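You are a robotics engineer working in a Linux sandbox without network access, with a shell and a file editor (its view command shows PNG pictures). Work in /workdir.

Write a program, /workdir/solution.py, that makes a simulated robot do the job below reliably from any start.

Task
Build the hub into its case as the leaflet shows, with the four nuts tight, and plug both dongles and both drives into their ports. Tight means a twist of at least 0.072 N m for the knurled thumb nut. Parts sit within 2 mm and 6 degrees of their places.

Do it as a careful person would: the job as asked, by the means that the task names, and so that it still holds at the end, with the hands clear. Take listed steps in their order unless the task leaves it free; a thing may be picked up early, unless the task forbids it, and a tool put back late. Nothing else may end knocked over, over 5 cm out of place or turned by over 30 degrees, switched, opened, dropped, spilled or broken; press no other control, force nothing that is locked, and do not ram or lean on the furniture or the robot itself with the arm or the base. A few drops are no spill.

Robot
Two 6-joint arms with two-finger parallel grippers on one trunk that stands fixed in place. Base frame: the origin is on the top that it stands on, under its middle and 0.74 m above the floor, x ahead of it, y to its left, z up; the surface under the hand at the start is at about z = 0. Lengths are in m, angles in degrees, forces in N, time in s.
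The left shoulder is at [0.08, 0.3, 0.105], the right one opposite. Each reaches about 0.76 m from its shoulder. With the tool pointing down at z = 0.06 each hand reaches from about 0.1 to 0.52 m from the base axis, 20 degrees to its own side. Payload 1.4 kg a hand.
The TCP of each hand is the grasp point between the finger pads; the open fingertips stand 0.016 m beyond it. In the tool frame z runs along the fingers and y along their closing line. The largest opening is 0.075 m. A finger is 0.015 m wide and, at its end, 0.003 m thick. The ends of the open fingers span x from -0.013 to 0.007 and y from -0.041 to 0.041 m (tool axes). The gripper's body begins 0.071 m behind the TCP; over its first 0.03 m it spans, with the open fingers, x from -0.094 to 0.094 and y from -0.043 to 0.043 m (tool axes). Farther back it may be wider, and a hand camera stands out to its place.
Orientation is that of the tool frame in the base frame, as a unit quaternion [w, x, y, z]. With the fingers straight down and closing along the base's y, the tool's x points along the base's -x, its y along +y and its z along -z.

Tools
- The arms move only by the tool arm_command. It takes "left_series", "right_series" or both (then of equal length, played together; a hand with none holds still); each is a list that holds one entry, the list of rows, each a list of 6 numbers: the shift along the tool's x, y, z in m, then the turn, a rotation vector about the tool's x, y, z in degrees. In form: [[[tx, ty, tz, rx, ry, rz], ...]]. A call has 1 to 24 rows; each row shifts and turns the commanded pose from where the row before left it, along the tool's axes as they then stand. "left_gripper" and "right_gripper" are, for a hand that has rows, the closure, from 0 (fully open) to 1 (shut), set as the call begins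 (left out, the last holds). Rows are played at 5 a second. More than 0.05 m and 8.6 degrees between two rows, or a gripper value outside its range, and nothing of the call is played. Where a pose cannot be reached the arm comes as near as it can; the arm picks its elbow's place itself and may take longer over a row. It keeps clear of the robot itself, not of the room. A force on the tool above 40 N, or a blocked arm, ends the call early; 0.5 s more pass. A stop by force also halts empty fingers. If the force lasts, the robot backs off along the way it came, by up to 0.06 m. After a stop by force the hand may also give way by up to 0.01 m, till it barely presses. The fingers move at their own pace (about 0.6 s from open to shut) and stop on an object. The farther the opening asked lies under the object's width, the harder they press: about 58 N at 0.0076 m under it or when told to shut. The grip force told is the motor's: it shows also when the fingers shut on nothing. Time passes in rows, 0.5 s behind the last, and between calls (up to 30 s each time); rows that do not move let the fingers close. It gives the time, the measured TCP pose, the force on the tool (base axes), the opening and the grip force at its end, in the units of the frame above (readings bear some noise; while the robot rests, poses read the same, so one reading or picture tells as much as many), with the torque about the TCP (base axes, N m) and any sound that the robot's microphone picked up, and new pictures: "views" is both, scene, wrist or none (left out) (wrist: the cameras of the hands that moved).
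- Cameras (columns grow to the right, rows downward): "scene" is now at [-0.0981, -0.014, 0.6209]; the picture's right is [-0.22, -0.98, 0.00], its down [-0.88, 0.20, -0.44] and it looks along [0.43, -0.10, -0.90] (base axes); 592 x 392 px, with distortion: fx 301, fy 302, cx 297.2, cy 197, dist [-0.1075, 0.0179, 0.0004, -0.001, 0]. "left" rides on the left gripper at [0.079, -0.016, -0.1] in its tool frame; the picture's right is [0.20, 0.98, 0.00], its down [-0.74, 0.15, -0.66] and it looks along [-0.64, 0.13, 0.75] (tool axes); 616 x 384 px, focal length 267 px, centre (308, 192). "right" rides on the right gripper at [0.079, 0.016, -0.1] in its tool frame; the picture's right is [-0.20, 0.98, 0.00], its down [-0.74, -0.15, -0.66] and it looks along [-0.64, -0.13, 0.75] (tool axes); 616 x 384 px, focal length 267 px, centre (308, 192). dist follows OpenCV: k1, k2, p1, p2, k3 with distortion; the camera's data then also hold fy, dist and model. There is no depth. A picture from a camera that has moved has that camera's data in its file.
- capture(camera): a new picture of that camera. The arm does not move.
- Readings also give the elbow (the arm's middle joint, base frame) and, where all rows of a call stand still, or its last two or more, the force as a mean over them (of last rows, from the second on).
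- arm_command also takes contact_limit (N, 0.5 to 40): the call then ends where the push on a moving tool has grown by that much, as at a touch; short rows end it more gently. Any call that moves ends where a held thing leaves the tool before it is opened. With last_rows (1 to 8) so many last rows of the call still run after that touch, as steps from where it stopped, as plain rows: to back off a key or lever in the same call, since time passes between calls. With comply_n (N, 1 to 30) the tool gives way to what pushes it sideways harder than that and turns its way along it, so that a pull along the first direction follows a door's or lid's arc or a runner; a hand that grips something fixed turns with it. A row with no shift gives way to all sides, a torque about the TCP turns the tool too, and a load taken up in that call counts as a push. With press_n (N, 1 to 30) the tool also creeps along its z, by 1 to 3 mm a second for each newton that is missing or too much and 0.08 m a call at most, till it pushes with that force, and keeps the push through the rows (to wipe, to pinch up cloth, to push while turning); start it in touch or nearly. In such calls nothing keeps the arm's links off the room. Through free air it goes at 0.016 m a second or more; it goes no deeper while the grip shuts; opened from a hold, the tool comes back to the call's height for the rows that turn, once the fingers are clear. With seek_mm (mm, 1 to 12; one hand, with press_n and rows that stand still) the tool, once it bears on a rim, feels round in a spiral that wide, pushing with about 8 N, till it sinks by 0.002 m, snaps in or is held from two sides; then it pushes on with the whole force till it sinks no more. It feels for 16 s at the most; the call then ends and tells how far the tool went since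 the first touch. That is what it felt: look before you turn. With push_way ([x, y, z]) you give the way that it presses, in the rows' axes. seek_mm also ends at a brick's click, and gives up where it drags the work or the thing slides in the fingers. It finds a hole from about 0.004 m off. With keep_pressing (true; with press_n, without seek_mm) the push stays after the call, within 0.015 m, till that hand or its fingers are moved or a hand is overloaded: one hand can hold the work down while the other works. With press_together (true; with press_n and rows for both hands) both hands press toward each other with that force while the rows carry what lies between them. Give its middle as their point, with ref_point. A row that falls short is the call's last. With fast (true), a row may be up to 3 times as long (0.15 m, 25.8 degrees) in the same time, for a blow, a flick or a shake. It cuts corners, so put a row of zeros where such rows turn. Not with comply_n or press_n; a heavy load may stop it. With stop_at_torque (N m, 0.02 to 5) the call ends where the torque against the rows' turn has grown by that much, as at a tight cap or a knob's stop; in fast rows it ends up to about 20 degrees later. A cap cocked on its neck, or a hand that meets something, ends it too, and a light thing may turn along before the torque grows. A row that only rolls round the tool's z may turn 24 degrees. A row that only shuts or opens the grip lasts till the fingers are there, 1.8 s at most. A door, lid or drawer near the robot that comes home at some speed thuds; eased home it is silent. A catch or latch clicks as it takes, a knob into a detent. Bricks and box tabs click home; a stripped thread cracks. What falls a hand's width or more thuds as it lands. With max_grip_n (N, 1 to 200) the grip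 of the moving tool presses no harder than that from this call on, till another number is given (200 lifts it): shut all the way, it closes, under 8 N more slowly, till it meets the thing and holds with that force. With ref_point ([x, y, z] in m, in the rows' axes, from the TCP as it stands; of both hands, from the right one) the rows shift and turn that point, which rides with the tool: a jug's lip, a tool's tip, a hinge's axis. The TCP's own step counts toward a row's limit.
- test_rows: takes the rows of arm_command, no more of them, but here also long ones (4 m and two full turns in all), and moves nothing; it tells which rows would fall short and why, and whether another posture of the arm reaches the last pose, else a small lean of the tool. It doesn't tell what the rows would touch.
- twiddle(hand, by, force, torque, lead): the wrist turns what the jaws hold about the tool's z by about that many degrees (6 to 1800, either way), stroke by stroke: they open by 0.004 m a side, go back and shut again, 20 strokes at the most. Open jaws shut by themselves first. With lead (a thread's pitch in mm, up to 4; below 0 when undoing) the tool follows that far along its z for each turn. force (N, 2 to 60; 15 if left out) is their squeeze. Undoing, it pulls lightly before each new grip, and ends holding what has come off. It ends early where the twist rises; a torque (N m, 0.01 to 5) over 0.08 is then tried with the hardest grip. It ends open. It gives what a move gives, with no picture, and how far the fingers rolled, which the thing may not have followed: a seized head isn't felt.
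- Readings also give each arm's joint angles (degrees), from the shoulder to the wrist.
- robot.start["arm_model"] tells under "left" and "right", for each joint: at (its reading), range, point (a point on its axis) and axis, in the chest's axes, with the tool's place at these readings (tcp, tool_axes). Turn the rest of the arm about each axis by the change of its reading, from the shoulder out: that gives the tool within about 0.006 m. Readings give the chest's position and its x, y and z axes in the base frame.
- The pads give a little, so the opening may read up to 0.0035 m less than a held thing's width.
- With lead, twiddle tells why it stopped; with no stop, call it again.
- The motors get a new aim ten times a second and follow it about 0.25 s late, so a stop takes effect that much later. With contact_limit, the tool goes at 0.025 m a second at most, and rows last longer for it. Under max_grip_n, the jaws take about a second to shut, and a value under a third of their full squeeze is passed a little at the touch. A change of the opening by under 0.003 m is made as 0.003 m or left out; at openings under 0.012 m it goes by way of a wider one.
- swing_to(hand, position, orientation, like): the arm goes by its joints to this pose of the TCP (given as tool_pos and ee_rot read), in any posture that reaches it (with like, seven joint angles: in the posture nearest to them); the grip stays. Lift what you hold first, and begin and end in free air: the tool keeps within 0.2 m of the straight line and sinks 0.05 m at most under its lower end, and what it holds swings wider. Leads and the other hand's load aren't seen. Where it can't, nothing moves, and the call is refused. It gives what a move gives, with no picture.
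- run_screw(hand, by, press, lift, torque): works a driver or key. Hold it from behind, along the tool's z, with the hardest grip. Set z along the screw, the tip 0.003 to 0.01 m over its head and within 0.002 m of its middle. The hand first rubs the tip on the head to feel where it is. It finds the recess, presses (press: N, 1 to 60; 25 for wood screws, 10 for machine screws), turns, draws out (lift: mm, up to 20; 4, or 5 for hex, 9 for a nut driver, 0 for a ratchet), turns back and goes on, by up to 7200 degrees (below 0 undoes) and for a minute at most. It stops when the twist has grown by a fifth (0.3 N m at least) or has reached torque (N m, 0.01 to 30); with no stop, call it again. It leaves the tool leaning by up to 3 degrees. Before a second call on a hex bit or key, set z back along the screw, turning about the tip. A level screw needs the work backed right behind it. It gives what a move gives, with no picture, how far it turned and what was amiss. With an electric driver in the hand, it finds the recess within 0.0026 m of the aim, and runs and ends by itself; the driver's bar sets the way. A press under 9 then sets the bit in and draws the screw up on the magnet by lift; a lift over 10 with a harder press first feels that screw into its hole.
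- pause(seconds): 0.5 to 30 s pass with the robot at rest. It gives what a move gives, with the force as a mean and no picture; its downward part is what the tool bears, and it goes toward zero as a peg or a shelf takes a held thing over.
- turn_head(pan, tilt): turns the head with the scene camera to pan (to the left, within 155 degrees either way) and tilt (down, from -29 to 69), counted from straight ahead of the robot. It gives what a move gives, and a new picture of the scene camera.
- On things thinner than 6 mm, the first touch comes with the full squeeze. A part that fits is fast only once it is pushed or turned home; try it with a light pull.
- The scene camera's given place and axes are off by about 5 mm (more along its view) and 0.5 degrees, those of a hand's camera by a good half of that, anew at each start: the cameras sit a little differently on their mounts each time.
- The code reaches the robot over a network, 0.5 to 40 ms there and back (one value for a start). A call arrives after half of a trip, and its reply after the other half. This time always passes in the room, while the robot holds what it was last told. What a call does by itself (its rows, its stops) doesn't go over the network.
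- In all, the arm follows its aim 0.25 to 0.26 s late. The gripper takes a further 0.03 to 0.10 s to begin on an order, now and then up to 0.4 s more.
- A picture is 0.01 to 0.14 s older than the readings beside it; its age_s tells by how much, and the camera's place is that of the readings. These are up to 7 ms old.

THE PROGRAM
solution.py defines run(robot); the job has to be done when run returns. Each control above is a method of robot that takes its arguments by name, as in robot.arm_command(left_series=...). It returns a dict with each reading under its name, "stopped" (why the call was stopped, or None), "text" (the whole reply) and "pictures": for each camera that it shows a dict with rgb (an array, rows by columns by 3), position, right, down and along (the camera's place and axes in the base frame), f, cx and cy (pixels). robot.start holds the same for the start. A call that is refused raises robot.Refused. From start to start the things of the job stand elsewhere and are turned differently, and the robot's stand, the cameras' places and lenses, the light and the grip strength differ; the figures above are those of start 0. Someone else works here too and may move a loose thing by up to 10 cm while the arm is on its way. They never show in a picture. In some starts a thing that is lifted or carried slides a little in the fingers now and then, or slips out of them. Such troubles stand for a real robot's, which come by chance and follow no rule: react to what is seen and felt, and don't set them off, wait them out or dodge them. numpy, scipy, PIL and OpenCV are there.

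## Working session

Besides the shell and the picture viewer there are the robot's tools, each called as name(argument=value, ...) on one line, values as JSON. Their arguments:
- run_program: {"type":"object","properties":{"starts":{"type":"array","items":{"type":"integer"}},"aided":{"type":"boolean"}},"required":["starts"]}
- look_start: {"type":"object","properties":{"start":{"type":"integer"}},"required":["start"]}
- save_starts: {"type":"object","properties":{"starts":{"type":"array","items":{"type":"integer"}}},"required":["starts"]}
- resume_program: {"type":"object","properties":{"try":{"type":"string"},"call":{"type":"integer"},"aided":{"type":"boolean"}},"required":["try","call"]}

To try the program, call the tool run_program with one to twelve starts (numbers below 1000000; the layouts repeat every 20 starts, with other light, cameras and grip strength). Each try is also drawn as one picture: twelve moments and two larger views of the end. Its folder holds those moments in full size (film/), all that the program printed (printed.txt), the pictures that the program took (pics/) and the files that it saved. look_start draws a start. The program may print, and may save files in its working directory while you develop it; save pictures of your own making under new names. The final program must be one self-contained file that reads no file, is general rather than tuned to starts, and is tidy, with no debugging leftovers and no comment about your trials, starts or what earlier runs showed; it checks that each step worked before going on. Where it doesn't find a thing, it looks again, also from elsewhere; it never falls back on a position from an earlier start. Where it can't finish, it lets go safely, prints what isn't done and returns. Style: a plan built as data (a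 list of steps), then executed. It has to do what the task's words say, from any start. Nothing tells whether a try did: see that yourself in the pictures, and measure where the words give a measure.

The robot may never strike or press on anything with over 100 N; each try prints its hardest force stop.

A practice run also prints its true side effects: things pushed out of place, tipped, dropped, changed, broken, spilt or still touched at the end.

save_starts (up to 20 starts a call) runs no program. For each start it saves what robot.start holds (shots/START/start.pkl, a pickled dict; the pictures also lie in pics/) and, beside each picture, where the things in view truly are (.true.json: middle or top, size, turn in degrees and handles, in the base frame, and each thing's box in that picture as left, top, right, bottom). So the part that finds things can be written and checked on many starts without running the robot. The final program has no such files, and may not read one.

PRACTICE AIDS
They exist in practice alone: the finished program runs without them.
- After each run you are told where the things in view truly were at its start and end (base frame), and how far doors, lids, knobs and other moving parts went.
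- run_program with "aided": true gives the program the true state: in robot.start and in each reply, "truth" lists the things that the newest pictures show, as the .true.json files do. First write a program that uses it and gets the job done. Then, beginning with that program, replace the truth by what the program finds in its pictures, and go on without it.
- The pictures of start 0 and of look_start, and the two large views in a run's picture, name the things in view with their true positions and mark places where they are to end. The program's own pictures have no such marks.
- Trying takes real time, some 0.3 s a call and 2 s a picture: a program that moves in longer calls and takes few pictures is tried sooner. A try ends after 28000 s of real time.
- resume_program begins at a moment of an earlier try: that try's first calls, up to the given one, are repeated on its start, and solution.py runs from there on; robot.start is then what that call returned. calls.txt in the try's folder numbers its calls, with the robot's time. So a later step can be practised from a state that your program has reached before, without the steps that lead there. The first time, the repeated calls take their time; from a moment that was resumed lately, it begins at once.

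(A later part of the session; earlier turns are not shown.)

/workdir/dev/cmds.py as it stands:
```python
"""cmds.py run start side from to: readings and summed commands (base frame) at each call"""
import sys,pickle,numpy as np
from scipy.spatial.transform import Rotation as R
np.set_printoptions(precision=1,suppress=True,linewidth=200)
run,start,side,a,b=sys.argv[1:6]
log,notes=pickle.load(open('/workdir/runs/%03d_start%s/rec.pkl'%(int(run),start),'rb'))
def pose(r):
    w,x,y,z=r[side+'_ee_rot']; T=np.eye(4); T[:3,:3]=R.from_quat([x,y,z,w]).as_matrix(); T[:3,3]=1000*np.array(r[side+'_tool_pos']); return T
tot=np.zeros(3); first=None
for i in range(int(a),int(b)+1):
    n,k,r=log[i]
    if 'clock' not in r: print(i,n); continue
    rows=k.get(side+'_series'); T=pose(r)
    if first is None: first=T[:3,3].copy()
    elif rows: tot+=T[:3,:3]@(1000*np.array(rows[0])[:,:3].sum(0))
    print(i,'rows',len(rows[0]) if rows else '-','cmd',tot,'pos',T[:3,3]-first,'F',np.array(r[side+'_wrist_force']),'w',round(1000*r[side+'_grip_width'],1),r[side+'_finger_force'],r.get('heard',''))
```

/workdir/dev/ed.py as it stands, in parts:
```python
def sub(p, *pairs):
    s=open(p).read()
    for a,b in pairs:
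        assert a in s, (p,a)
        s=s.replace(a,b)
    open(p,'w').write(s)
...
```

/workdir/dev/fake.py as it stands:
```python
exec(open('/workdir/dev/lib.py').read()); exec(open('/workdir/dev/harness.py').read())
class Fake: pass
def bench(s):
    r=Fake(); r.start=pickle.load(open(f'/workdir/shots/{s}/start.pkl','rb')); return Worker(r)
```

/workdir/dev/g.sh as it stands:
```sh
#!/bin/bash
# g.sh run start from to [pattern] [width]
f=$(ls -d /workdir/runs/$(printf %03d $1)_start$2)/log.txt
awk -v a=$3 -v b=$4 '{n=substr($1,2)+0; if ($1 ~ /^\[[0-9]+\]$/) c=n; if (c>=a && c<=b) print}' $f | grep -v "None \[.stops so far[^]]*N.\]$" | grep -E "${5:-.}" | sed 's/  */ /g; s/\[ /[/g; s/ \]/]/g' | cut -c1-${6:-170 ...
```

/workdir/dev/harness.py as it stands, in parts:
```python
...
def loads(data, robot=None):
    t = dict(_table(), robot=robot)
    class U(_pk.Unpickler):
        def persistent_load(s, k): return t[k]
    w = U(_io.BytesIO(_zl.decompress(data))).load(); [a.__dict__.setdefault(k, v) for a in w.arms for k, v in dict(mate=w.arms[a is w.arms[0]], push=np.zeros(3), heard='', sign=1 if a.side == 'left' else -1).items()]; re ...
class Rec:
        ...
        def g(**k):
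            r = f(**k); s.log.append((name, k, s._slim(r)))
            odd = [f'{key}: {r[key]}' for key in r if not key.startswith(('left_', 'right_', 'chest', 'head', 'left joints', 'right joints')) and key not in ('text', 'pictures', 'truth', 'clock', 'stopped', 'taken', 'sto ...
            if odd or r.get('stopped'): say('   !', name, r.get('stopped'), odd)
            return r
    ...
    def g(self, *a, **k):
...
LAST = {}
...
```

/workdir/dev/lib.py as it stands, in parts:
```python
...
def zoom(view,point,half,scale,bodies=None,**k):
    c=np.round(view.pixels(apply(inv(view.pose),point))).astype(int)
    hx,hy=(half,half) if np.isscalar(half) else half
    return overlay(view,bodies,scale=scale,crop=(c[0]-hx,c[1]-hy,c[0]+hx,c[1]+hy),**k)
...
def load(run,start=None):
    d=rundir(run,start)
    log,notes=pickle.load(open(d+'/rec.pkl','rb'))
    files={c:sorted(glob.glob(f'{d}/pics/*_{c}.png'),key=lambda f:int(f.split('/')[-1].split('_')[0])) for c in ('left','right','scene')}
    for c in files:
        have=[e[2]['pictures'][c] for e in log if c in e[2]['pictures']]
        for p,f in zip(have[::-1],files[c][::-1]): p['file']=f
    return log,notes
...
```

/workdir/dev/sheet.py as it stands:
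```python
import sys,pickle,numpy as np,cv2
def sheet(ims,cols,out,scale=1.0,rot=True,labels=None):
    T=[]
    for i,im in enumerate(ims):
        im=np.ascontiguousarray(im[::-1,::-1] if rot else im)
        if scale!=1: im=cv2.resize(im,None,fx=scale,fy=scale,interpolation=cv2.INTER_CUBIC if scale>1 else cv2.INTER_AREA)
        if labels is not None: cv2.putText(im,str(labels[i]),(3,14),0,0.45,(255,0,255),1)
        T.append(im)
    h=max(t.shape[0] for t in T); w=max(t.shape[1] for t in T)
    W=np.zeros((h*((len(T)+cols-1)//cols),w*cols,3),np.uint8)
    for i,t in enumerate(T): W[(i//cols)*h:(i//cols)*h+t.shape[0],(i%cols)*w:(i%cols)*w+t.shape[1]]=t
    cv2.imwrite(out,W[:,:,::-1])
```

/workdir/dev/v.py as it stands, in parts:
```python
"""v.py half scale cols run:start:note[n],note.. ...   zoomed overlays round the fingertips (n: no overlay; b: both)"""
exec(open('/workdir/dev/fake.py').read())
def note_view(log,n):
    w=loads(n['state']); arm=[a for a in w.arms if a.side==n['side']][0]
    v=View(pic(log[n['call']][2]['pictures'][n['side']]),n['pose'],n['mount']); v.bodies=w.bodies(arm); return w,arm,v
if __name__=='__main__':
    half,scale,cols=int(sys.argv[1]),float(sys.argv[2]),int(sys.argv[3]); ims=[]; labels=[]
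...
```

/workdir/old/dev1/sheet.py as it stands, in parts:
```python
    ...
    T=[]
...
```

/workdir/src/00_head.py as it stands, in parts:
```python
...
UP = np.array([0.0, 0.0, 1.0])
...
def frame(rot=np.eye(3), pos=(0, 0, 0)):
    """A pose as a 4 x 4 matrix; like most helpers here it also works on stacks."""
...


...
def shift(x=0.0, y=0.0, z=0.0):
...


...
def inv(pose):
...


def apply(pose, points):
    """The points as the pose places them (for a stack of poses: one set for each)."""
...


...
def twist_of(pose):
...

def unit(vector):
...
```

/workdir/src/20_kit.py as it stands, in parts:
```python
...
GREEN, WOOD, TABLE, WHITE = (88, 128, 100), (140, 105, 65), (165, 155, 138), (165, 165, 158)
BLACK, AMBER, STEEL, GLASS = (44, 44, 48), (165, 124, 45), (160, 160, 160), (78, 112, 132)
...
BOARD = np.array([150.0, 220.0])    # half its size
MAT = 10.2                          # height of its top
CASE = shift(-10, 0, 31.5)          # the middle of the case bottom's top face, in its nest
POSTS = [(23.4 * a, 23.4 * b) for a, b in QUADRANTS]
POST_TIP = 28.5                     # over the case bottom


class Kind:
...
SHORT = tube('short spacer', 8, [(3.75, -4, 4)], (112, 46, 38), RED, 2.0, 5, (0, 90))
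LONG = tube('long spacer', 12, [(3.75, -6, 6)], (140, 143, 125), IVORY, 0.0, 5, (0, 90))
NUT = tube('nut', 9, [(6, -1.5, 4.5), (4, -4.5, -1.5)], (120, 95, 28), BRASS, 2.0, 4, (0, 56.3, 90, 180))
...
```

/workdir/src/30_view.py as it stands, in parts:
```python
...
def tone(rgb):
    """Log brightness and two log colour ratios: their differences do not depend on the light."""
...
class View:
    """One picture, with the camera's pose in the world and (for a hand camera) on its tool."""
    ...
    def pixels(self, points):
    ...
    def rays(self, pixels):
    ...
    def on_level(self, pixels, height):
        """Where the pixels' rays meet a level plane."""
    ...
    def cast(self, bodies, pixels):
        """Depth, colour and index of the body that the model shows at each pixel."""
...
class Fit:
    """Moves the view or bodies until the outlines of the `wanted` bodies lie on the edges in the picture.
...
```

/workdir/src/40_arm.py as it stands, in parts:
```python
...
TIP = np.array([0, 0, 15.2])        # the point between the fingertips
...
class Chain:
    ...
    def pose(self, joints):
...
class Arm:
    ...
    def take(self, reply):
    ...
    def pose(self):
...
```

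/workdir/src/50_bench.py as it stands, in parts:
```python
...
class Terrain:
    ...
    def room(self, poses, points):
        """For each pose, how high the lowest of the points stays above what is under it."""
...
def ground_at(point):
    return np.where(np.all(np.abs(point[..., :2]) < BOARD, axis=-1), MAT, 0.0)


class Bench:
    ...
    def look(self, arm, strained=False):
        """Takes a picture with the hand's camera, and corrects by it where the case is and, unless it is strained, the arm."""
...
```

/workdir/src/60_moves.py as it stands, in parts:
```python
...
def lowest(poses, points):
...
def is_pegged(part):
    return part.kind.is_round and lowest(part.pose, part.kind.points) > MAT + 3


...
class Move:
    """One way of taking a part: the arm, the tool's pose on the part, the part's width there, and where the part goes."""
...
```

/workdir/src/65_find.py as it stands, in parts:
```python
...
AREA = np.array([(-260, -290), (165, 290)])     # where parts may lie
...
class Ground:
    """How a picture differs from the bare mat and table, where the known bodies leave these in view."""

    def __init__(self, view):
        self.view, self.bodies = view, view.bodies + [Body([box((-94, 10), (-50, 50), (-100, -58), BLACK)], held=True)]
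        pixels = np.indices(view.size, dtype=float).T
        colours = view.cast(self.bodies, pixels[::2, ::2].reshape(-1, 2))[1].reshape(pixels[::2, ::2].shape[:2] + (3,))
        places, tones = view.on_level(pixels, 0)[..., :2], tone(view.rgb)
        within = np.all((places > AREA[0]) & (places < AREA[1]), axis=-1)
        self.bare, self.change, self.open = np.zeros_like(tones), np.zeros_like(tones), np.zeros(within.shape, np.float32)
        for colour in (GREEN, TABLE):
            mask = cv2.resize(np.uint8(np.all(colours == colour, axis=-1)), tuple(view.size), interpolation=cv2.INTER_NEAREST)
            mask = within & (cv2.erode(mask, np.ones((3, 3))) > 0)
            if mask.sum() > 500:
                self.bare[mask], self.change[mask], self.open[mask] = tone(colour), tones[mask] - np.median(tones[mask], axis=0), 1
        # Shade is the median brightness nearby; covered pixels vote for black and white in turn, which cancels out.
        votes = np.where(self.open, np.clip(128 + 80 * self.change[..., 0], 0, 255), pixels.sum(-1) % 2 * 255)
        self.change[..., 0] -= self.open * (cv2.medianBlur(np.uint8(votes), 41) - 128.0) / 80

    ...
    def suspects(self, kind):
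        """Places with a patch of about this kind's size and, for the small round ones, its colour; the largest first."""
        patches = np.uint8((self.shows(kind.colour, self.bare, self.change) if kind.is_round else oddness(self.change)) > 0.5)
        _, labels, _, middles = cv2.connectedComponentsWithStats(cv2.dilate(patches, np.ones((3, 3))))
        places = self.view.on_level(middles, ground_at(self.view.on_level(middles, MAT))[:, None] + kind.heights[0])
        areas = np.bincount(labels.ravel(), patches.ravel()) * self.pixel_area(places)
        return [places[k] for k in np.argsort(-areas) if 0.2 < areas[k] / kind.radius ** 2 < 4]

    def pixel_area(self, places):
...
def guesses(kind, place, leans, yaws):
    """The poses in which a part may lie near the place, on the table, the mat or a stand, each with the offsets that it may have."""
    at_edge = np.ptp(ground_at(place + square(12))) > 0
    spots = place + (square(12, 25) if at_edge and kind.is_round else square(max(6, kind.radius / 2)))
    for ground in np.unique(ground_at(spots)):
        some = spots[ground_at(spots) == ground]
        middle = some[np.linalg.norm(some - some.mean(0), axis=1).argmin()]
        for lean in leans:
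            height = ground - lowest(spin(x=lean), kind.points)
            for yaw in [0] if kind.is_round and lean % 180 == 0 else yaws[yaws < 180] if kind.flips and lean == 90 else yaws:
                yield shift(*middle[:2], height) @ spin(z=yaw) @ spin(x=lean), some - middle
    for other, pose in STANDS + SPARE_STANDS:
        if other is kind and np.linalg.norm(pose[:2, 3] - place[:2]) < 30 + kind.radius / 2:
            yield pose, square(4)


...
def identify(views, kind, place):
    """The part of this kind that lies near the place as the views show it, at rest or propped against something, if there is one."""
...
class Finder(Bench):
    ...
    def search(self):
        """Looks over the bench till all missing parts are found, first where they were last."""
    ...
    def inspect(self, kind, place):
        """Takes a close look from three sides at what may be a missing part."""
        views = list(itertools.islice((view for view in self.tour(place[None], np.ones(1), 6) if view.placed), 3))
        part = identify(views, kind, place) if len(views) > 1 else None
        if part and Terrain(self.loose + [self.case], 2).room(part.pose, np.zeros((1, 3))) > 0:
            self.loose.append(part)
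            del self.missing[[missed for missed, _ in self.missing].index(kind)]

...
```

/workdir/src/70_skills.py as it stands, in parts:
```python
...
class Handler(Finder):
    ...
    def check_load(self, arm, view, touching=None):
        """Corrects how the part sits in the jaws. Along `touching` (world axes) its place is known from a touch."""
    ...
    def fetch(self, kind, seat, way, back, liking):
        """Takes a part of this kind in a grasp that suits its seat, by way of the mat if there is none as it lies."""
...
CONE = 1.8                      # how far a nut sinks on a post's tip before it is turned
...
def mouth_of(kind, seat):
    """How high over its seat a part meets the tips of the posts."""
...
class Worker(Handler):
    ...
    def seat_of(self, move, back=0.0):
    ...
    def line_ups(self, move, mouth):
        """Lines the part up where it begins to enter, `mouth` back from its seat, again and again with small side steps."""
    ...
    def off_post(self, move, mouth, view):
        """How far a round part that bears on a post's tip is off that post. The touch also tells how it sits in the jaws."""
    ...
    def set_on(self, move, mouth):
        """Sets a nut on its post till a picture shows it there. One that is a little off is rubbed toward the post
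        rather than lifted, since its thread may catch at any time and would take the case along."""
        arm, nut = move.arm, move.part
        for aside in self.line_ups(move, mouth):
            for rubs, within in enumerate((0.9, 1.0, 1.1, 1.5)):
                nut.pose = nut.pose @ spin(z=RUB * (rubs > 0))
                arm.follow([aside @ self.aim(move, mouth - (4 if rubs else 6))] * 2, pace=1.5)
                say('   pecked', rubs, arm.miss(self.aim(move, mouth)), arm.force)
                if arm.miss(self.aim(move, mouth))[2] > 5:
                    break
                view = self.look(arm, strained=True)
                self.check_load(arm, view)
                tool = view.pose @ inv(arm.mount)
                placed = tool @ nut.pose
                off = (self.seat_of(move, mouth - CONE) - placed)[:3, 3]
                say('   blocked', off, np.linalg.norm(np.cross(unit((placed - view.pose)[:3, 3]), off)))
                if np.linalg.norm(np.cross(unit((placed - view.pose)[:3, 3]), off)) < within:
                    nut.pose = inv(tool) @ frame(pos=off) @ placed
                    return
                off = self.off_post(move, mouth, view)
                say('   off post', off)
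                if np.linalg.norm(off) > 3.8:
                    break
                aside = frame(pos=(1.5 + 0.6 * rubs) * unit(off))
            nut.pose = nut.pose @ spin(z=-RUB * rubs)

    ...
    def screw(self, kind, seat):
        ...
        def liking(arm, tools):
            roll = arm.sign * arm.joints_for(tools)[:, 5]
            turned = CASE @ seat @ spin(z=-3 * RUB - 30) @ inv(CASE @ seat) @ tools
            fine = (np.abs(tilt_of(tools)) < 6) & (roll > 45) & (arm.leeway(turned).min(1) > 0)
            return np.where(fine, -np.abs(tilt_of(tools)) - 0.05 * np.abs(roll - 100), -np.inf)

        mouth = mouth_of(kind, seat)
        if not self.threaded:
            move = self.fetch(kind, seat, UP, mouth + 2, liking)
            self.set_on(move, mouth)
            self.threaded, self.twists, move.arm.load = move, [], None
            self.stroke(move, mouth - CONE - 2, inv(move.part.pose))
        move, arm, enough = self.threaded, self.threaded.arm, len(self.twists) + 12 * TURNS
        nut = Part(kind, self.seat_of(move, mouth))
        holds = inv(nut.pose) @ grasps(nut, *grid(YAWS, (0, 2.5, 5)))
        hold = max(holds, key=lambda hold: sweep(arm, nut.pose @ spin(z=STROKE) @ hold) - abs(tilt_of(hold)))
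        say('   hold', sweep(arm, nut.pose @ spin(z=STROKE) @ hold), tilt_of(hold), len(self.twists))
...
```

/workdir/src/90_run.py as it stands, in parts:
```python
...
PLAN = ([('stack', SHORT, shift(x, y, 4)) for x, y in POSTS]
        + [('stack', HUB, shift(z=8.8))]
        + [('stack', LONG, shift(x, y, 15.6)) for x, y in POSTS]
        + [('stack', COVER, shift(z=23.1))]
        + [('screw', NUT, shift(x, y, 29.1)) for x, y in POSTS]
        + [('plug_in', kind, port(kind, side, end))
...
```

```bash
cd /workdir; dev/g.sh 48 228 690 760 'pick|sits|load|approached|peck|blocked|off post|hold' 150 | head -40; python - <<'E'
import glob,json,numpy as np,cv2,sys
sys.path.insert(0,'dev'); from sheet import sheet
fs=sorted(glob.glob('/workdir/runs/047_start228/pics/*.png'),key=lambda f:int(f.split('/')[-1].split('_')[0]))
num=lambda f:int(f.split('/')[-1].split('_')[0])
sel=[f for f in fs if 778<=num(f)<=806]
ims=[cv2.imread(f)[:,:,::-1][128:198,275:345] for f in sel]
sheet(ims,5,'/tmp/s.png',scale=4.4,labels=[num(f) for f in sel])
for f in sel:
    j=json.load(open(f[:-4]+'.json')); R=np.c_[j['right'],j['down'],j['along']]
    mount_R=np.array([[0.20,0.98,0],[-0.74,0.15,-0.66],[-0.64,0.13,0.75]]).T
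    print(num(f),np.round(np.array(j['position'])*1000,1), np.round(np.array(j['position'])*1000+R@(mount_R.T@(np.array([0,0,12.7])-np.array([79,-16,-100]))),1))
E
```

```text
[690] pick nut left [115.93 178.33 14.75] lean 0.0 yaw,tilt [-60. 0.] -> [13.4 -23.4 60.6] [60. 0.] merit -4.84
[699] load note 174 share 0.59 n 48 [0.76 -0.07 11.6] [-0.01 -0.12 -0. -0.03 -0.02 -0.]
[699] sits [0.76 -0.07 -1.6] miss [-0.32 -0.21 1.16] reach 378.95
[704] load note 176 share 0.52 n 47 [0.71 -0.12 11.57] [-0.02 -0.07 0.03 -0.02 -0.01 -0.]
[710] approached [-0.73 -0.36 -0.32] trim [-1.49 1.51 -2.92]
[710] peck 0.0 0.0
[711] pecked 0 [0.06 0.21 0.78] [1.7 -0.81 3.9]
[712] load note 178 share 0.63 n 48 [0.88 -0.16 11.68] [-0.12 0.13 -0.11 -0.07 -0.04 0.]
[712] blocked [0.33 0.62 -1.31] 0.22
[722] hold 30 0.0 7
778 [379.4 328.9 127.5] [436.2 272.   15.6]
783 [318.3  -5.3 181.9] [340.   71.6  69.6]
790 [314.2  -5.1 181.5] [337.5  71.2  69.1]
792 [294.2   2.7 181.1] [337.   70.8  69.1]
794 [274.8  13.2 179.2] [336.   69.2  69.1]
796 [260.2  30.2 177.9] [335.4  69.1  69.1]
798 [313.5  -9.5 180. ] [337.7  71.5  71.2]
804 [310.  -10.9 179.7] [336.9  67.8  69.8]
806 [289.   -2.3 179.7] [334.8  67.4  70. ]
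```

View /tmp/s.png

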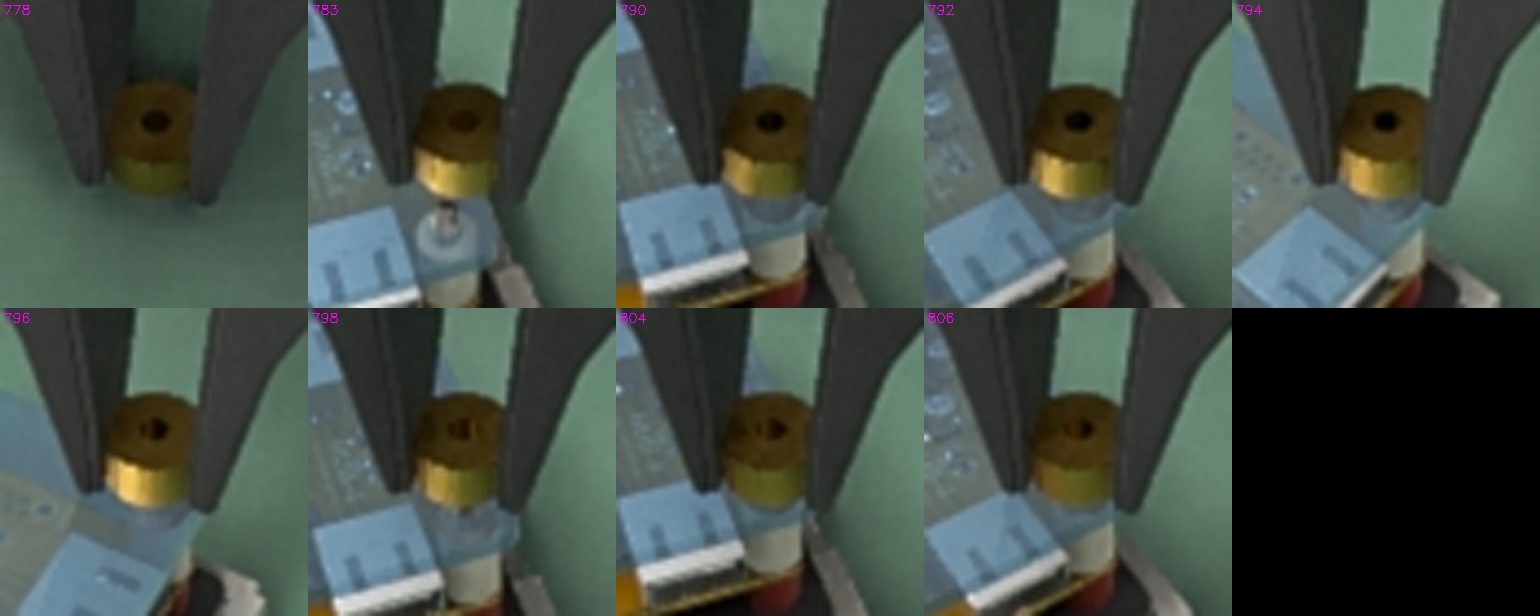

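```bash
cd /workdir && cat > /tmp/t3.py <<'E'
exec(open('/workdir/dev/v.py').read().split("if __name__")[0])
log,notes=load(48,228)
w=loads(notes[174]['state']); arm=w.arms[0]
r0=log[0][2]; ww,x,y,z=r0['left_ee_rot']; read0=frame(Rotation.from_quat([x,y,z,ww]).as_matrix(),1000*np.array(r0['left_tool_pos']))
p0=dict(r0['pictures']['left'],rgb=np.zeros((384,616,3))); m0=inv(read0)@View(p0).given
class R:
    def capture(s,camera): return {'pictures':{camera:s.p}}
arm.robot=R()
def goto(n):
    f=f'/workdir/runs/047_start228/pics/{n}_left'; p=json.load(open(f+'.json')); p['rgb']=cv2.imread(f+'.png')[:,:,::-1].copy(); arm.robot.p=p
    read=View(p).given@inv(m0); x,y,z,ww=Rotation.from_matrix(read[:3,:3]).as_quat()
    arm.take({'left_ee_rot':[ww,x,y,z],'left_tool_pos':read[:3,3]/1000,'left_grip_width':arm.width/1000,'left_finger_force':40,'left_wrist_force':np.zeros(3),'left_wrist_torque':np.zeros(3)})
nut=arm.load; seat=PLAN[12][2]; mouth=mouth_of(NUT,seat)
move=Move(arm,nut,None,12,CASE@seat,0); move.way=UP
def say(*a): pass
goto(778); v=w.look(arm,True); tool=v.pose@inv(arm.mount); print('778 nut in tool',nut.pose[:3,3],'world',(tool@nut.pose)[:3,3], LAST['fit'].share)
nut.pose=inv(tool)@shift(z=14.75-(tool@nut.pose)[2,3])@tool@nut.pose; f=w.check_load(arm,v,touching=UP); print('  ->',nut.pose[:3,3],f.share)
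ims=[];labels=[]
for n in (783,790,792,794,796,798,804,806):
    st=n not in (783,798)
    goto(n); v=w.look(arm,st); sh=LAST['fit'].share; f=w.check_load(arm,v); tool=v.pose@inv(arm.mount); placed=tool@nut.pose
    off=(w.seat_of(move,mouth-CONE)-placed)[:3,3]
    print(n,'look',round(sh,2),'case',twist_of(inv(CASE)@w.case.pose)[[0,1,5]],'load',round(f.share,2),nut.pose[:3,3],'tip',apply(tool,TIP),'off',off,'cross',np.linalg.norm(np.cross(unit((placed-v.pose)[:3,3]),off)).round(2),'sight',unit((placed-v.pose)[:3,3]))
    ims.append(zoom(v,apply(tool,TIP+(-4,0,6)),50,3.8,v.bodies)); labels.append(n)
    if st and len(sys.argv)>1: print('     off post',w.off_post(move,mouth,v),nut.pose[:3,3])
sheet(ims,4,'/tmp/s.png',labels=labels)
E
OMP_NUM_THREADS=1 python /tmp/t3.py 1;  OMP_NUM_THREADS=1 python /tmp/t3.py
```

```text
Traceback (most recent call last):
  File "/tmp/t3.py", line 16, in <module>
    goto(778); v=w.look(arm,True); tool=v.pose@inv(arm.mount); print('778 nut in tool',nut.pose[:3,3],'world',(tool@nut.pose)[:3,3], LAST['fit'].share)
                                                                                                                                     ~~~~^^^^^^^
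KeyError: 'fit'
Traceback (most recent call last):
  File "/tmp/t3.py", line 16, in <module>
    goto(778); v=w.look(arm,True); tool=v.pose@inv(arm.mount); print('778 nut in tool',nut.pose[:3,3],'world',(tool@nut.pose)[:3,3], LAST['fit'].share)
                                                                                                                                     ~~~~^^^^^^^
KeyError: 'fit'
```

View /tmp/s.png

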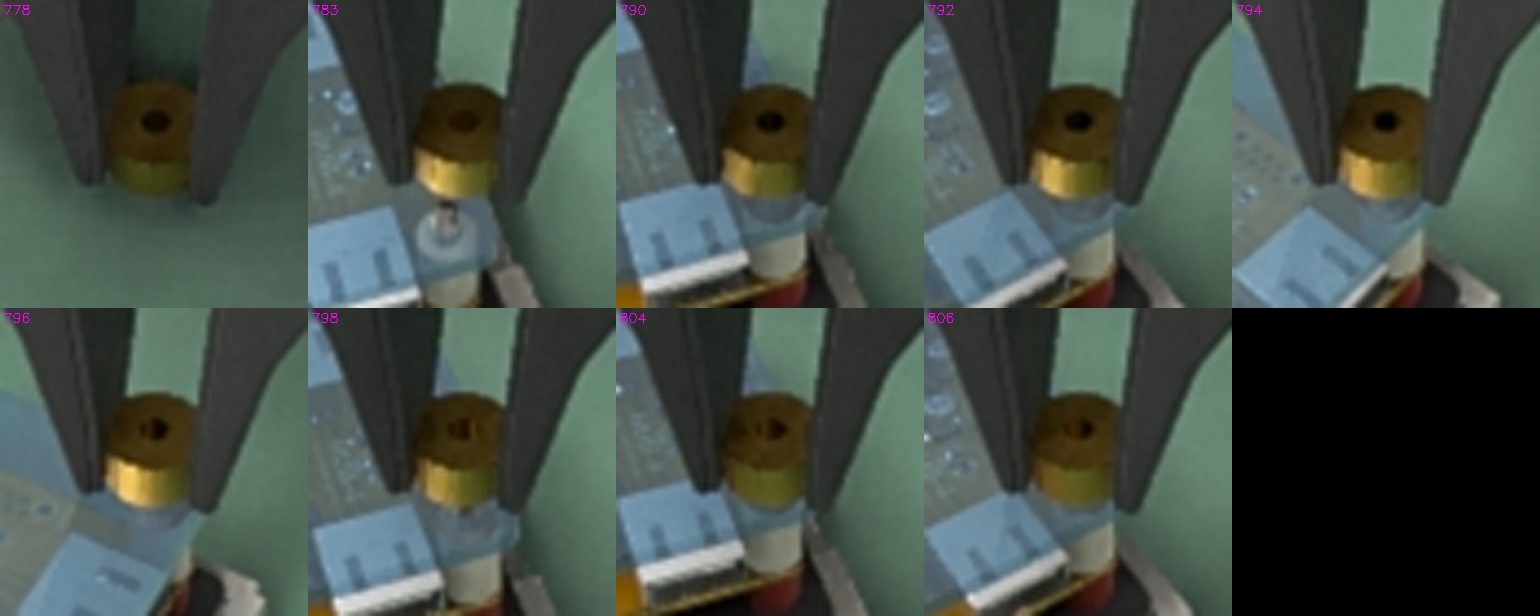

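```bash
cd /workdir && sed -i 's/^def say(\*a): pass/_fi=Fit.__init__\ndef _f(self,*a,**k): _fi(self,*a,**k); LAST["fit"]=self\nFit.__init__=_f/' /tmp/t3.py; OMP_NUM_THREADS=1 python /tmp/t3.py 1;  OMP_NUM_THREADS=1 python /tmp/t3.py
```

```text
778 nut in tool [ 0.76 -0.07 11.6 ] world [116.1  176.97  14.72] 0.7563150074294205
  -> [ 1.18 -0.11 11.57] 0.6730769230769231
783 look 0.82 case [ 0.14 -0.24 -0.63] load 0.56 [ 1.15 -0.13 11.55] tip [ 16.44 -21.03  64.56] off [-2.68 -1.76 -5.45] cross 5.6 sight [ 0.18  0.56 -0.81]
790 look 0.69 case [ 0.04  1.08 -0.75] load 0.71 [ 1.29 -0.14 11.65] tip [ 13.84 -22.2   64.27] off [-0.14  0.79 -5.06] cross 2.43 sight [ 0.19  0.55 -0.81]
     off post [-1.43 -1.42 -0.  ] [-1.23 -0.12 15.16]
792 look 0.65 case [ 0.41  1.28 -0.77] load 0.55 [-1.36 -0.07 15.  ] tip [ 14.03 -22.02  64.35] off [-1.54 -1.33 -1.83] cross 2.72 sight [ 0.33  0.49 -0.81]
     off post [-1.72 -1.56 -0.  ] [-1.64 -0.03 15.31]
794 look 0.69 case [ 0.76  1.64 -0.66] load 0.47 [-1.56  0.01 15.29] tip [ 13.85 -22.62  64.58] off [-1.3  -0.21 -1.8 ] cross 2.1 sight [ 0.46  0.4  -0.79]
     off post [-1.48 -0.37 -0.  ] [-1.79  0.06 15.57]
796 look 0.69 case [ 1.01  1.21 -0.62] load 0.47 [-1.78  0.12 15.51] tip [ 13.87 -22.72  64.55] off [-1.41 -0.32 -1.59] cross 2.12 sight [ 0.56  0.27 -0.78]
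     off post [-1.46 -0.38 -0.  ] [-1.83  0.17 15.59]
798 look 0.69 case [-0.1   0.25 -1.48] load 0.34 [-1.81  0.2  15.56] tip [ 13.37 -22.35  66.07] off [-1.44 -3.07 -3.06] cross 4.55 sight [ 0.21  0.59 -0.78]
804 look 0.68 case [-0.14  0.38 -1.14] load 0.35 [-1.84  0.21 15.51] tip [ 12.48 -26.06  65.19] off [-0.47  0.88 -2.21] cross 1.13 sight [ 0.22  0.57 -0.79]
     off post [-0.75  0.43 -0.  ] [-2.34  0.21 16.23]
806 look 0.69 case [ 0.18  0.35 -1.18] load 0.36 [-2.32  0.24 16.18] tip [ 11.67 -25.47  65.36] off [-0.09  0.11 -1.72] cross 1.04 sight [ 0.35  0.5  -0.79]
     off post [-0.19 -0.01 -0.  ] [-2.47  0.26 16.4 ]
778 nut in tool [ 0.76 -0.07 11.6 ] world [116.1  176.97  14.72] 0.7563150074294205
  -> [ 1.18 -0.11 11.57] 0.6730769230769231
783 look 0.82 case [ 0.14 -0.24 -0.63] load 0.56 [ 1.15 -0.13 11.55] tip [ 16.44 -21.03  64.56] off [-2.68 -1.76 -5.45] cross 5.6 sight [ 0.18  0.56 -0.81]
790 look 0.69 case [ 0.04  1.08 -0.75] load 0.71 [ 1.29 -0.14 11.65] tip [ 13.84 -22.2   64.27] off [-0.14  0.79 -5.06] cross 2.43 sight [ 0.19  0.55 -0.81]
792 look 0.65 case [ 0.41  1.28 -0.77] load 0.7 [ 1.26 -0.16 11.65] tip [ 14.03 -22.02  64.35] off [ 0.3   0.62 -5.14] cross 2.49 sight [ 0.33  0.49 -0.81]
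794 look 0.69 case [ 0.76  1.64 -0.66] load 0.75 [ 1.22 -0.2  11.67] tip [ 13.85 -22.62  64.58] off [ 1.13  1.42 -5.31] cross 1.85 sight [ 0.46  0.4  -0.79]
796 look 0.69 case [ 1.01  1.21 -0.62] load 0.71 [ 1.22 -0.22 11.7 ] tip [ 13.87 -22.72  64.55] off [ 1.58  0.83 -5.24] cross 1.84 sight [ 0.56  0.27 -0.79]
798 look 0.69 case [-0.1   0.25 -1.48] load 0.56 [ 1.24 -0.26 11.72] tip [ 13.37 -22.35  66.07] off [-0.21 -0.02 -6.73] cross 4.26 sight [ 0.2   0.59 -0.78]
804 look 0.68 case [-0.14  0.38 -1.14] load 0.67 [ 1.25 -0.28 11.69] tip [ 12.48 -26.06  65.19] off [ 0.84  3.9  -5.89] cross 0.8 sight [ 0.22  0.57 -0.79]
806 look 0.69 case [ 0.18  0.35 -1.18] load 0.63 [ 1.29 -0.3  11.67] tip [ 11.67 -25.47  65.36] off [ 2.28  3.14 -6.09] cross 0.66 sight [ 0.35  0.5  -0.79]
```

View /tmp/s.png

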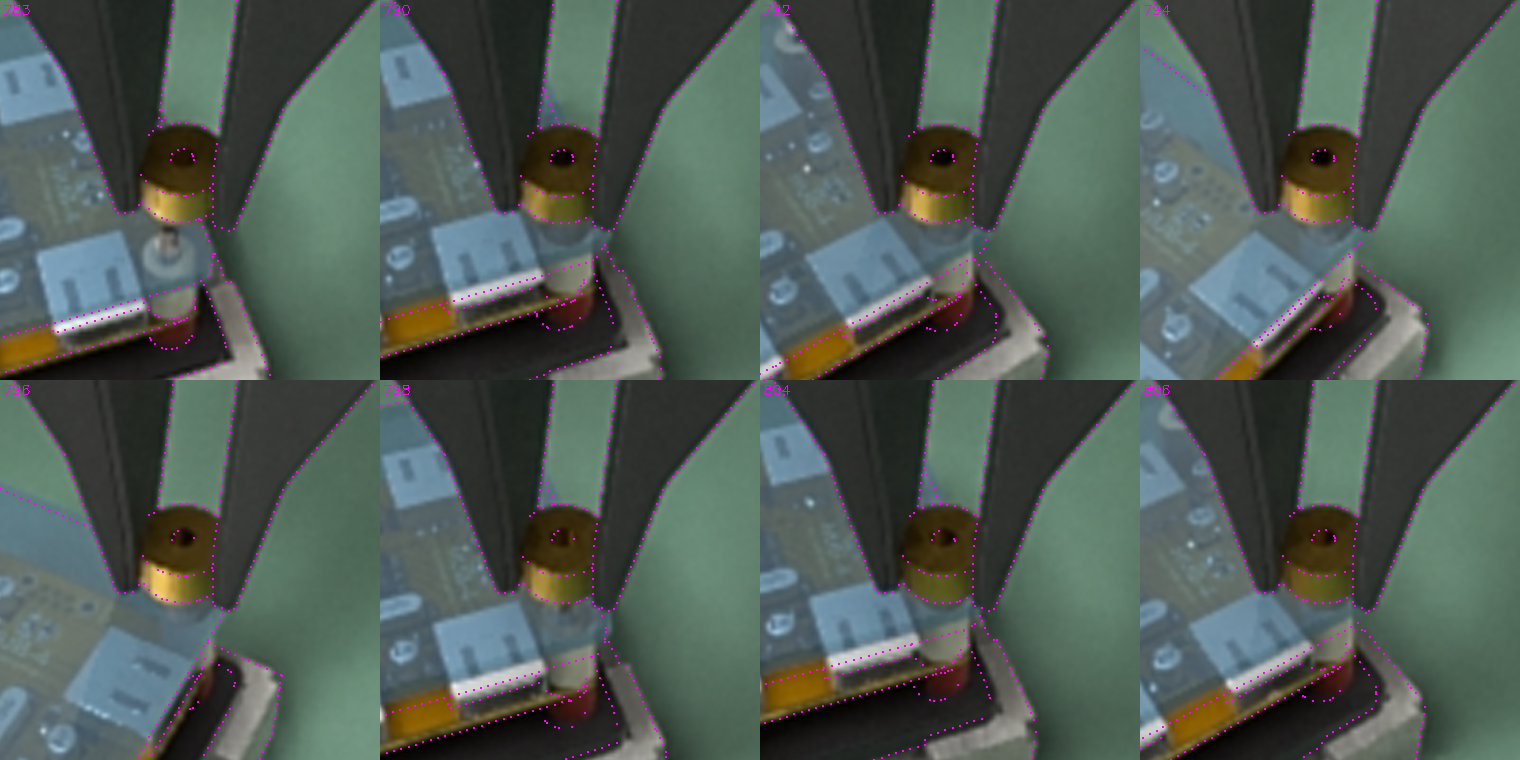

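```bash
cd /workdir && cat > /tmp/t4.py <<'E'
exec(open('/tmp/t3.py').read().split("ims=[];labels=[]")[0])
for n in (783,790,792,794,796,798,804,806,821,830,832,834):
    if n==821: arm.load=None; arm.width=20
    if n==830: arm.width=0
    goto(n); v=w.look(arm,True); w.case.pose=CASE
    f=Fit(v,v.bodies,[w.board,w.case],{v:(0.5,0.5,0.5,0.2,0.2,0.2),w.case:(1,1,2,3,3,1)},search=(3,2,1))
    print(n,round(f.share,2),twist_of(inv(CASE)@w.case.pose),'post',apply(w.case.pose,(23.4,-23.4,28.5)))
E
OMP_NUM_THREADS=1 python /tmp/t4.py; python dev/cmds.py 48 228 left 703 713 | cut -c1-150
cat > /tmp/t5.py <<'E'
exec(open('/workdir/dev/lib.py').read())
import re
lows=[]
for d in sorted(glob.glob('/workdir/runs/045_start*')+glob.glob('/workdir/runs/042_start*')):
    log,_=pickle.load(open(d+'/rec.pkl','rb')); side=None; step=None; last=None
    for l in open(d+'/log.txt'):
        c=int(l[1:l.index(']')]) if l.startswith('[') else None
        if 'STEP' in l: step=l.split()[3]
        if ' look ' in l: side=l.split()[2]; last=c
        m=re.search(r'approached \[(.*?)\] trim \[(.*?)\]',l)
        if m and step=='screw':
            miss=np.array(m.group(1).split(),float); zs=np.array([log[k][2][side+'_tool_pos'][2]*1000 for k in range(last+1,c+1)])
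            h=3+zs-zs[-1]-miss[2]; lows.append((h.min(),len(h),h[0],h[-1],float(m.group(2).split()[2])))
lows=np.array(lows); print(len(lows)); print(np.percentile(lows,[0,2,10,25,50,75,90,100],axis=0)); print(lows[np.argsort(lows[:,0])[:8]])
E
python /tmp/t5.py
```

```text
778 nut in tool [ 0.76 -0.07 11.6 ] world [116.1  176.97  14.72] 0.7563150074294205
  -> [ 1.18 -0.11 11.57] 0.6730769230769231
783 0.8 [-0.08  0.23 -0.47  0.43  0.26 -0.66] post [ 13.18 -23.65  59.25]
790 0.82 [ 0.23 -0.61  2.1  -2.72  0.25  0.  ] post [ 13.76 -22.63  63.08]
792 0.8 [ 0.43 -0.74  2.42 -3.27  0.39 -0.28] post [ 13.91 -22.6   63.55]
794 0.79 [ 0.48 -0.65  2.79 -2.26 -0.09 -0.34] post [ 13.7  -23.04  63.73]
796 0.69 [ 0.57 -0.69  2.85 -2.38 -0.26 -0.53] post [ 13.63 -23.1   63.91]
798 0.8 [ 0.03 -1.31  1.65 -3.36  0.32 -0.61] post [ 13.35 -23.25  62.85]
804 0.79 [-0.01 -1.27  1.63 -3.38  0.22 -0.58] post [ 13.27 -23.19  62.88]
806 0.82 [ 0.22 -1.37  1.85 -3.54  0.13 -0.79] post [ 13.38 -23.28  63.19]
821 0.79 [-0.06 -1.35  1.46 -3.37  0.09 -0.68] post [ 13.12 -23.31  62.75]
830 0.85 [ 0.36 -1.62  2.08 -4.16 -0.32 -0.83] post [ 13.27 -23.22  63.85]
832 0.82 [ 0.28 -1.35  1.87 -3.74 -0.2  -0.71] post [ 13.3  -23.13  63.43]
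834 0.81 [-0.3  -1.37  1.4  -3.17  0.39 -0.96] post [ 12.92 -23.56  62.5 ]
703 rows 2 cmd [0. 0. 0.] pos [0. 0. 0.] F [ 0.7 -0.2  0.8] w 10.4 28.1 
704 capture
705 rows 7 cmd [-0.2 -0.5 -1.9] pos [-0.2 -0.5 -2.5] F [ 0.6 -0.1  0.9] w 10.4 28.3 
706 rows 6 cmd [-0.7 -1.5 -3.8] pos [-2.5 -1.9 -5.2] F [-3.4  1.7 -0.8] w 10.4 28.0 
707 rows 8 cmd [ 0.6 -1.  -3.8] pos [ 0.4 -1.7 -2.8] F [-0.8 -0.3  0.4] w 10.4 28.4 
708 rows 7 cmd [ 1.4  0.9 -4.7] pos [ 0.9 -0.1 -4.8] F [-1.3 -0.2  0.8] w 10.4 28.1 
709 rows 8 cmd [ 0.9  0.6 -4.7] pos [-0.7  0.4 -5.2] F [ 1.1 -0.6  0.7] w 10.4 28.1 
710 rows 8 cmd [ 0.8 -0.  -4.7] pos [ 0.  -1.1 -5.1] F [-3.5  2.8 -0.5] w 10.4 27.7 
711 rows 8 cmd [  0.3  -1.  -13.8] pos [-0.8 -1.7 -9.2] F [ 1.7 -0.8  3.9] w 10.3 27.5 
712 capture
713 rows 4 cmd [ -0.8  -1.5 -10.1] pos [-1.7 -2.3 -9. ] F [ 0.9 -0.2  2.8] w 10.4 27.9 
115
[[-0.55  1.   -0.55  0.7  -3.41]
 [-0.29  1.   -0.29  1.54 -3.12]
 [ 0.86  2.    1.15  2.09 -2.01]
 [ 1.45  2.    2.15  2.52 -1.27]
 [ 2.23  4.    3.    3.14 -0.62]
 [ 2.8   4.    4.3   3.52  0.17]
 [ 3.31  5.    5.08  4.18  1.51]
 [ 4.19  7.    7.81  5.51  3.38]]
[[-0.55  4.   -0.55  2.25  2.35]
 [-0.53  2.   -0.53  3.37  1.44]
 [-0.44  4.   -0.44  3.56  2.21]
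 [ 0.08  3.    0.08  2.88  0.65]
 [ 0.28  5.    0.28  1.78  2.62]
 [ 0.4   4.    0.4   2.5  -1.27]
 [ 0.41  2.    0.41  2.41  2.13]
 [ 0.55  3.    0.55  2.95  1.9 ]]
```

```bash
cd /workdir && cat dev/x_fault.py | cut -c1-220; python - <<'E'
exec(open('/workdir/dev/ed.py').read())
sub('src/20_kit.py',("POST_TIP = 28.5                     # over the case bottom\n","POST_TIP = 28.5                     # over the case bottom\nFLOOR, LID = 31.5, 56.1             # heights of the case bottom's top face and of the fitted cover's\n"),
 ("CASE = shift(-10, 0, 31.5)          # the middle of the case bottom's top face, in its nest\n",""),
 ("POSTS = [(23.4 * a","@@POSTS = [(23.4 * a"))
s=open('src/20_kit.py').read()
line="FLOOR, LID = 31.5, 56.1             # heights of the case bottom's top face and of the fitted cover's\n"
s=s.replace(line,'').replace('@@',line+"CASE = shift(-10, 0, FLOOR)         # the middle of the case bottom's top face, in its nest\n")
open('src/20_kit.py','w').write(s)
sub('src/50_bench.py',("""    return np.where(np.all(np.abs(point[..., :2]) < BOARD, axis=-1), MAT, 0.0)
""","""    \"\"\"The height of what a part at this point would lie on: the case's cover or bottom, the mat, or the table.\"\"\"
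    over_case, over_mat = (np.all(np.abs(point[..., :2] - middle) < half, axis=-1) for middle, half in ((CASE[:2, 3], 29), (0, BOARD)))
    return np.select([over_case & (point[..., 2] > LID), over_case & (point[..., 2] > FLOOR), over_mat], [LID, FLOOR, MAT], 0.0)
"""))
sub('src/60_moves.py',("lowest(part.pose, part.kind.points) > MAT + 3","lowest(part.pose, part.kind.points) > ground_at(part.pose[:3, 3]) + 3"))
sub('src/65_find.py',
('"""How a picture differs from the bare mat and table, where the known bodies leave these in view."""','"""How a picture differs from the bare table, mat and top of the case, where the known bodies leave these in view."""'),
("""        colours = view.cast(self.bodies, pixels[::2, ::2].reshape(-1, 2))[1].reshape(pixels[::2, ::2].shape[:2] + (3,))
        places, tones = view.on_level(pixels, 0)[..., :2], tone(view.rgb)
        within = np.all((places > AREA[0]) & (places < AREA[1]), axis=-1)
        self.bare, self.change, self.open = np.zeros_like(tones), np.zeros_like(tones), np.zeros(within.shape, np.float32)
        for colour in (GREEN, TABLE):
            mask = cv2.resize(np.uint8(np.all(colours == colour, axis=-1)), tuple(view.size), interpolation=cv2.INTER_NEAREST)
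            mask = within & (cv2.erode(mask, np.ones((3, 3))) > 0)
            if mask.sum() > 500:
                self.bare[mask], self.change[mask], self.open[mask] = tone(colour), tones[mask] - np.median(tones[mask], axis=0), 1
""","""        some = pixels[::2, ::2].reshape(-1, 2)
        depths, colours, _ = view.cast(self.bodies, some)
        heights = apply(view.pose, view.rays(some) * np.minimum(depths, 1e4)[:, None])[:, 2]
        places, tones = view.on_level(pixels, 0)[..., :2], tone(view.rgb)
        within = np.all((places > AREA[0]) & (places < AREA[1]), axis=-1)
        self.bare, self.change = np.zeros((2,) + tones.shape, np.float32)
        self.open, self.level = np.zeros((2,) + within.shape, np.float32)
        for colour, level in ((TABLE, 0), (GREEN, MAT), (BLACK, FLOOR), (GLASS, LID)):
            mask = (np.all(colours == colour, axis=-1) & (np.abs(heights - level) < 0.1)).reshape(within[::2, ::2].shape)
            mask = cv2.resize(np.uint8(mask), tuple(view.size), interpolation=cv2.INTER_NEAREST)
            mask = within & (cv2.erode(mask, np.ones((3, 3))) > 0)
            if mask.sum() > 500:
                self.bare[mask], self.change[mask] = tone(colour), tones[mask] - np.median(tones[mask], axis=0)
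                self.open[mask], self.level[mask] = 1, level
"""),
("""        places = self.view.on_level(middles, ground_at(self.view.on_level(middles, MAT))[:, None] + kind.heights[0])
        areas = np.bincount(labels.ravel(), patches.ravel()) * self.pixel_area(places)
""","""        sizes, levels = (np.bincount(labels.ravel(), field.ravel()) for field in (patches, patches * self.level))
        places = self.view.on_level(middles, (levels / np.maximum(sizes, 1))[:, None] + kind.heights[0])
        areas = sizes * self.pixel_area(places)
"""),
("on the table, the mat or a stand, each","on the ground or a stand, each"),
("room(part.pose, np.zeros((1, 3))) > 0:","room(part.pose, np.zeros((1, 3))) > 1:"))
sub('src/70_skills.py',("""        arm, nut = move.arm, move.part
        for aside in self.line_ups(move, mouth):""","""        arm, nut = move.arm, move.part
        for aside in self.line_ups(move, mouth + 2):"""),("move = self.fetch(kind, seat, UP, mouth + 2, liking)","move = self.fetch(kind, seat, UP, mouth + 3, liking)"))
E
sed -n 8,14p src/20_kit.py
cat > /tmp/t6.py <<'E'
exec(open('/tmp/t3.py').read().split("goto(778)")[0])
def say(*a): print('     ',*[np.round(x,2) if not isinstance(x,str) else x for x in a],flush=True)
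arm.load=None; arm.width=0; V={}
for n in (830,832,834,836,839,843,845,847,850,852,860,864,866,876):
    goto(n); v=w.look(arm); g=Ground(v); V[n]=v
    print(n,v.placed,round(LAST['fit'].share,2),'lid px',(g.level>50).sum(),{k.name:np.round(g.suspects(k)).tolist() for k in (NUT,LONG,SHORT)})
for ks in ((832,834,845),(847,860,866),(850,852,876)):
    identify([V[k] for k in ks],NUT,np.array([-8,-11,60.6]))
E
OMP_NUM_THREADS=1 timeout 500 python /tmp/t6.py | cut -c1-330
```

```text
import sys as _sys
_F = dict(dice=None, steps=(), armed=False, nuts=0)
_carry = Worker.carry_out
def carry_out(self, skill, kind, seat):
    index = [k for k, s in enumerate(PLAN) if s[2] is seat][0]
    if _F['dice'] is None:
        _F['dice'] = d = np.random.default_rng(int(abs(self.arms[0].base[0, 3]) * 1e4))
        _F['steps'] = [d.choice([0, 1, 2, 3, 4, 4, 5, 6, 7, 8, 9, 9]), d.choice([10, 11, 12, 13, 14, 15]), d.choice([14, 15, 16, 17, 16, 17])]
    _F['armed'] = index in _F['steps']
    _carry(self, skill, kind, seat)
Worker.carry_out = carry_out
_follow = Arm.follow
def follow(self, poses, pace=25.0, width=None):
    if _F['armed'] and self.load and _sys._getframe(1).f_code.co_name == 'fly' and len(poses) > 3:
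        _F['armed'] = False
        far = np.linalg.norm(apply(poses, TIP)[:, :2] - CASE[:2, 3], axis=1) > 70
        k = _F['dice'].integers(max(np.minimum.accumulate(far).sum(), 1))
        _follow(self, poses[:k + 1], pace, width)
        say('INJECT', self.load.kind.name, (self.pose @ self.load.pose)[:3, 3])
        self.robot.arm_command(**{f'{self.side}_series': [[[0.0] * 6]], f'{self.side}_gripper': max(0, 1 - (self.width + 8) / OPEN)})
        try: self.grip(self.asked_width)
        finally: self.restart()
        say('INJECT NOT NOTICED'); poses = poses[k:]
    _follow(self, poses, pace, width)
Arm.follow = follow
def _nut_yaw(self, move):
    self.look(move.arm); t = REC.log[-1][2]['truth']
    B = np.array(next(x['centre'] for x in REC.start['truth'] if 'board' in x['name'])) * (1, 1, 0)
    n = min((x for x in t if 'nut' in x['name']), key=lambda x: np.linalg.norm(1000 * (x['centre'] - B) - move.goal[:3, 3]))
    return n['yaw'], n['centre'][2]
_stroke = Worker.stroke
def stroke(self, move, height, hold):
    arm = move.arm; tight = _stroke(self, move, height, hold)
    _F['nuts'] += tight
    if tight and _F['nuts'] % 2 and REC.start.get('truth'):
        poses = self.seat_of(move, height) @ spin(z=STROKE) @ hold
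        last = np.linalg.norm(poses[:, :3, 0] - arm.pose[:3, 0], axis=1).argmin()
        arm.follow(shift(z=1) @ poses[last::-1]); before = _nut_yaw(self, move)
        arm.settle(poses[0], within=1.2); arm.grip(move.width - 9); more = []
        for last in range(4, max(sweep(arm, poses) - 1, 5), 4):
            arm.follow(poses[last - 3:last + 1]); more.append(arm.twisting - np.median(self.twists))
        force = arm.squeeze; self.let_go(arm); arm.follow(shift(z=1) @ poses[last::-1])
        say('PROBE', len(self.twists), 'yaw', before, _nut_yaw(self, move), 'grip', force, np.array(more))
    return tight
Worker.stroke = stroke
_find_base = Bench.find_base
def find_base(self):
    start = self.robot.start
    if int(start['left_tool_pos'][0] * 1e4) % 3: return _find_base(self)
    usual = _find_base(self)
    self.robot.start = dict(start, pictures=dict(start['pictures'], scene=dict(start['pictures']['scene'], rgb=start['pictures']['scene']['rgb'][::-1, :, ::-1].copy())))
    try: base = _find_base(self)
    finally: self.robot.start = start
    say('TURNED HEAD', twist_of(inv(usual) @ base)); return base
Bench.find_base = find_base
MAT = 10.2                          # height of its top
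FLOOR, LID = 31.5, 56.1             # heights of the case bottom's top face and of the fitted cover's
CASE = shift(-10, 0, FLOOR)         # the middle of the case bottom's top face, in its nest
POSTS = [(23.4 * a, 23.4 * b) for a, b in QUADRANTS]
POST_TIP = 28.5                     # over the case bottom


830 True 0.76 lid px 13216 {'nut': [], 'long spacer': [], 'short spacer': []}
832 True 0.81 lid px 2336 {'nut': [], 'long spacer': [], 'short spacer': []}
834 True 0.79 lid px 6448 {'nut': [], 'long spacer': [], 'short spacer': []}
836 True 0.63 lid px 7196 {'nut': [[-23.0, -85.0, 15.0]], 'long spacer': [], 'short spacer': []}
839 True 0.72 lid px 6536 {'nut': [], 'long spacer': [[-190.0, 246.0, 6.0]], 'short spacer': []}
843 True 0.72 lid px 4076 {'nut': [], 'long spacer': [], 'short spacer': []}
845 True 0.66 lid px 6292 {'nut': [], 'long spacer': [], 'short spacer': []}
847 True 0.48 lid px 10316 {'nut': [], 'long spacer': [], 'short spacer': []}
850 True 0.75 lid px 1056 {'nut': [], 'long spacer': [], 'short spacer': []}
852 True 0.63 lid px 3716 {'nut': [[-12.0, 276.0, 5.0]], 'long spacer': [], 'short spacer': []}
860 True 0.7 lid px 12804 {'nut': [], 'long spacer': [], 'short spacer': []}
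864 True 0.7 lid px 5932 {'nut': [], 'long spacer': [], 'short spacer': []}
866 True 0.7 lid px 13864 {'nut': [], 'long spacer': [], 'short spacer': []}
876 True 0.73 lid px 6604 {'nut': [], 'long spacer': [[-113.0, 232.0, 6.0]], 'short spacer': []}
         identify nut [ -8.  -11.   60.6] 0.75 0.0 [ -7.5  -13.88  60.65] 0.0
         propped 0.62 0.46
         identify nut [ -8.  -11.   60.6] 0.62 0.0 [ -6.69 -13.33  60.65] 0.0
         identify nut [ -8.  -11.   60.6] 0.72 0.0 [ -7.1  -12.29  60.65] 0.0
```

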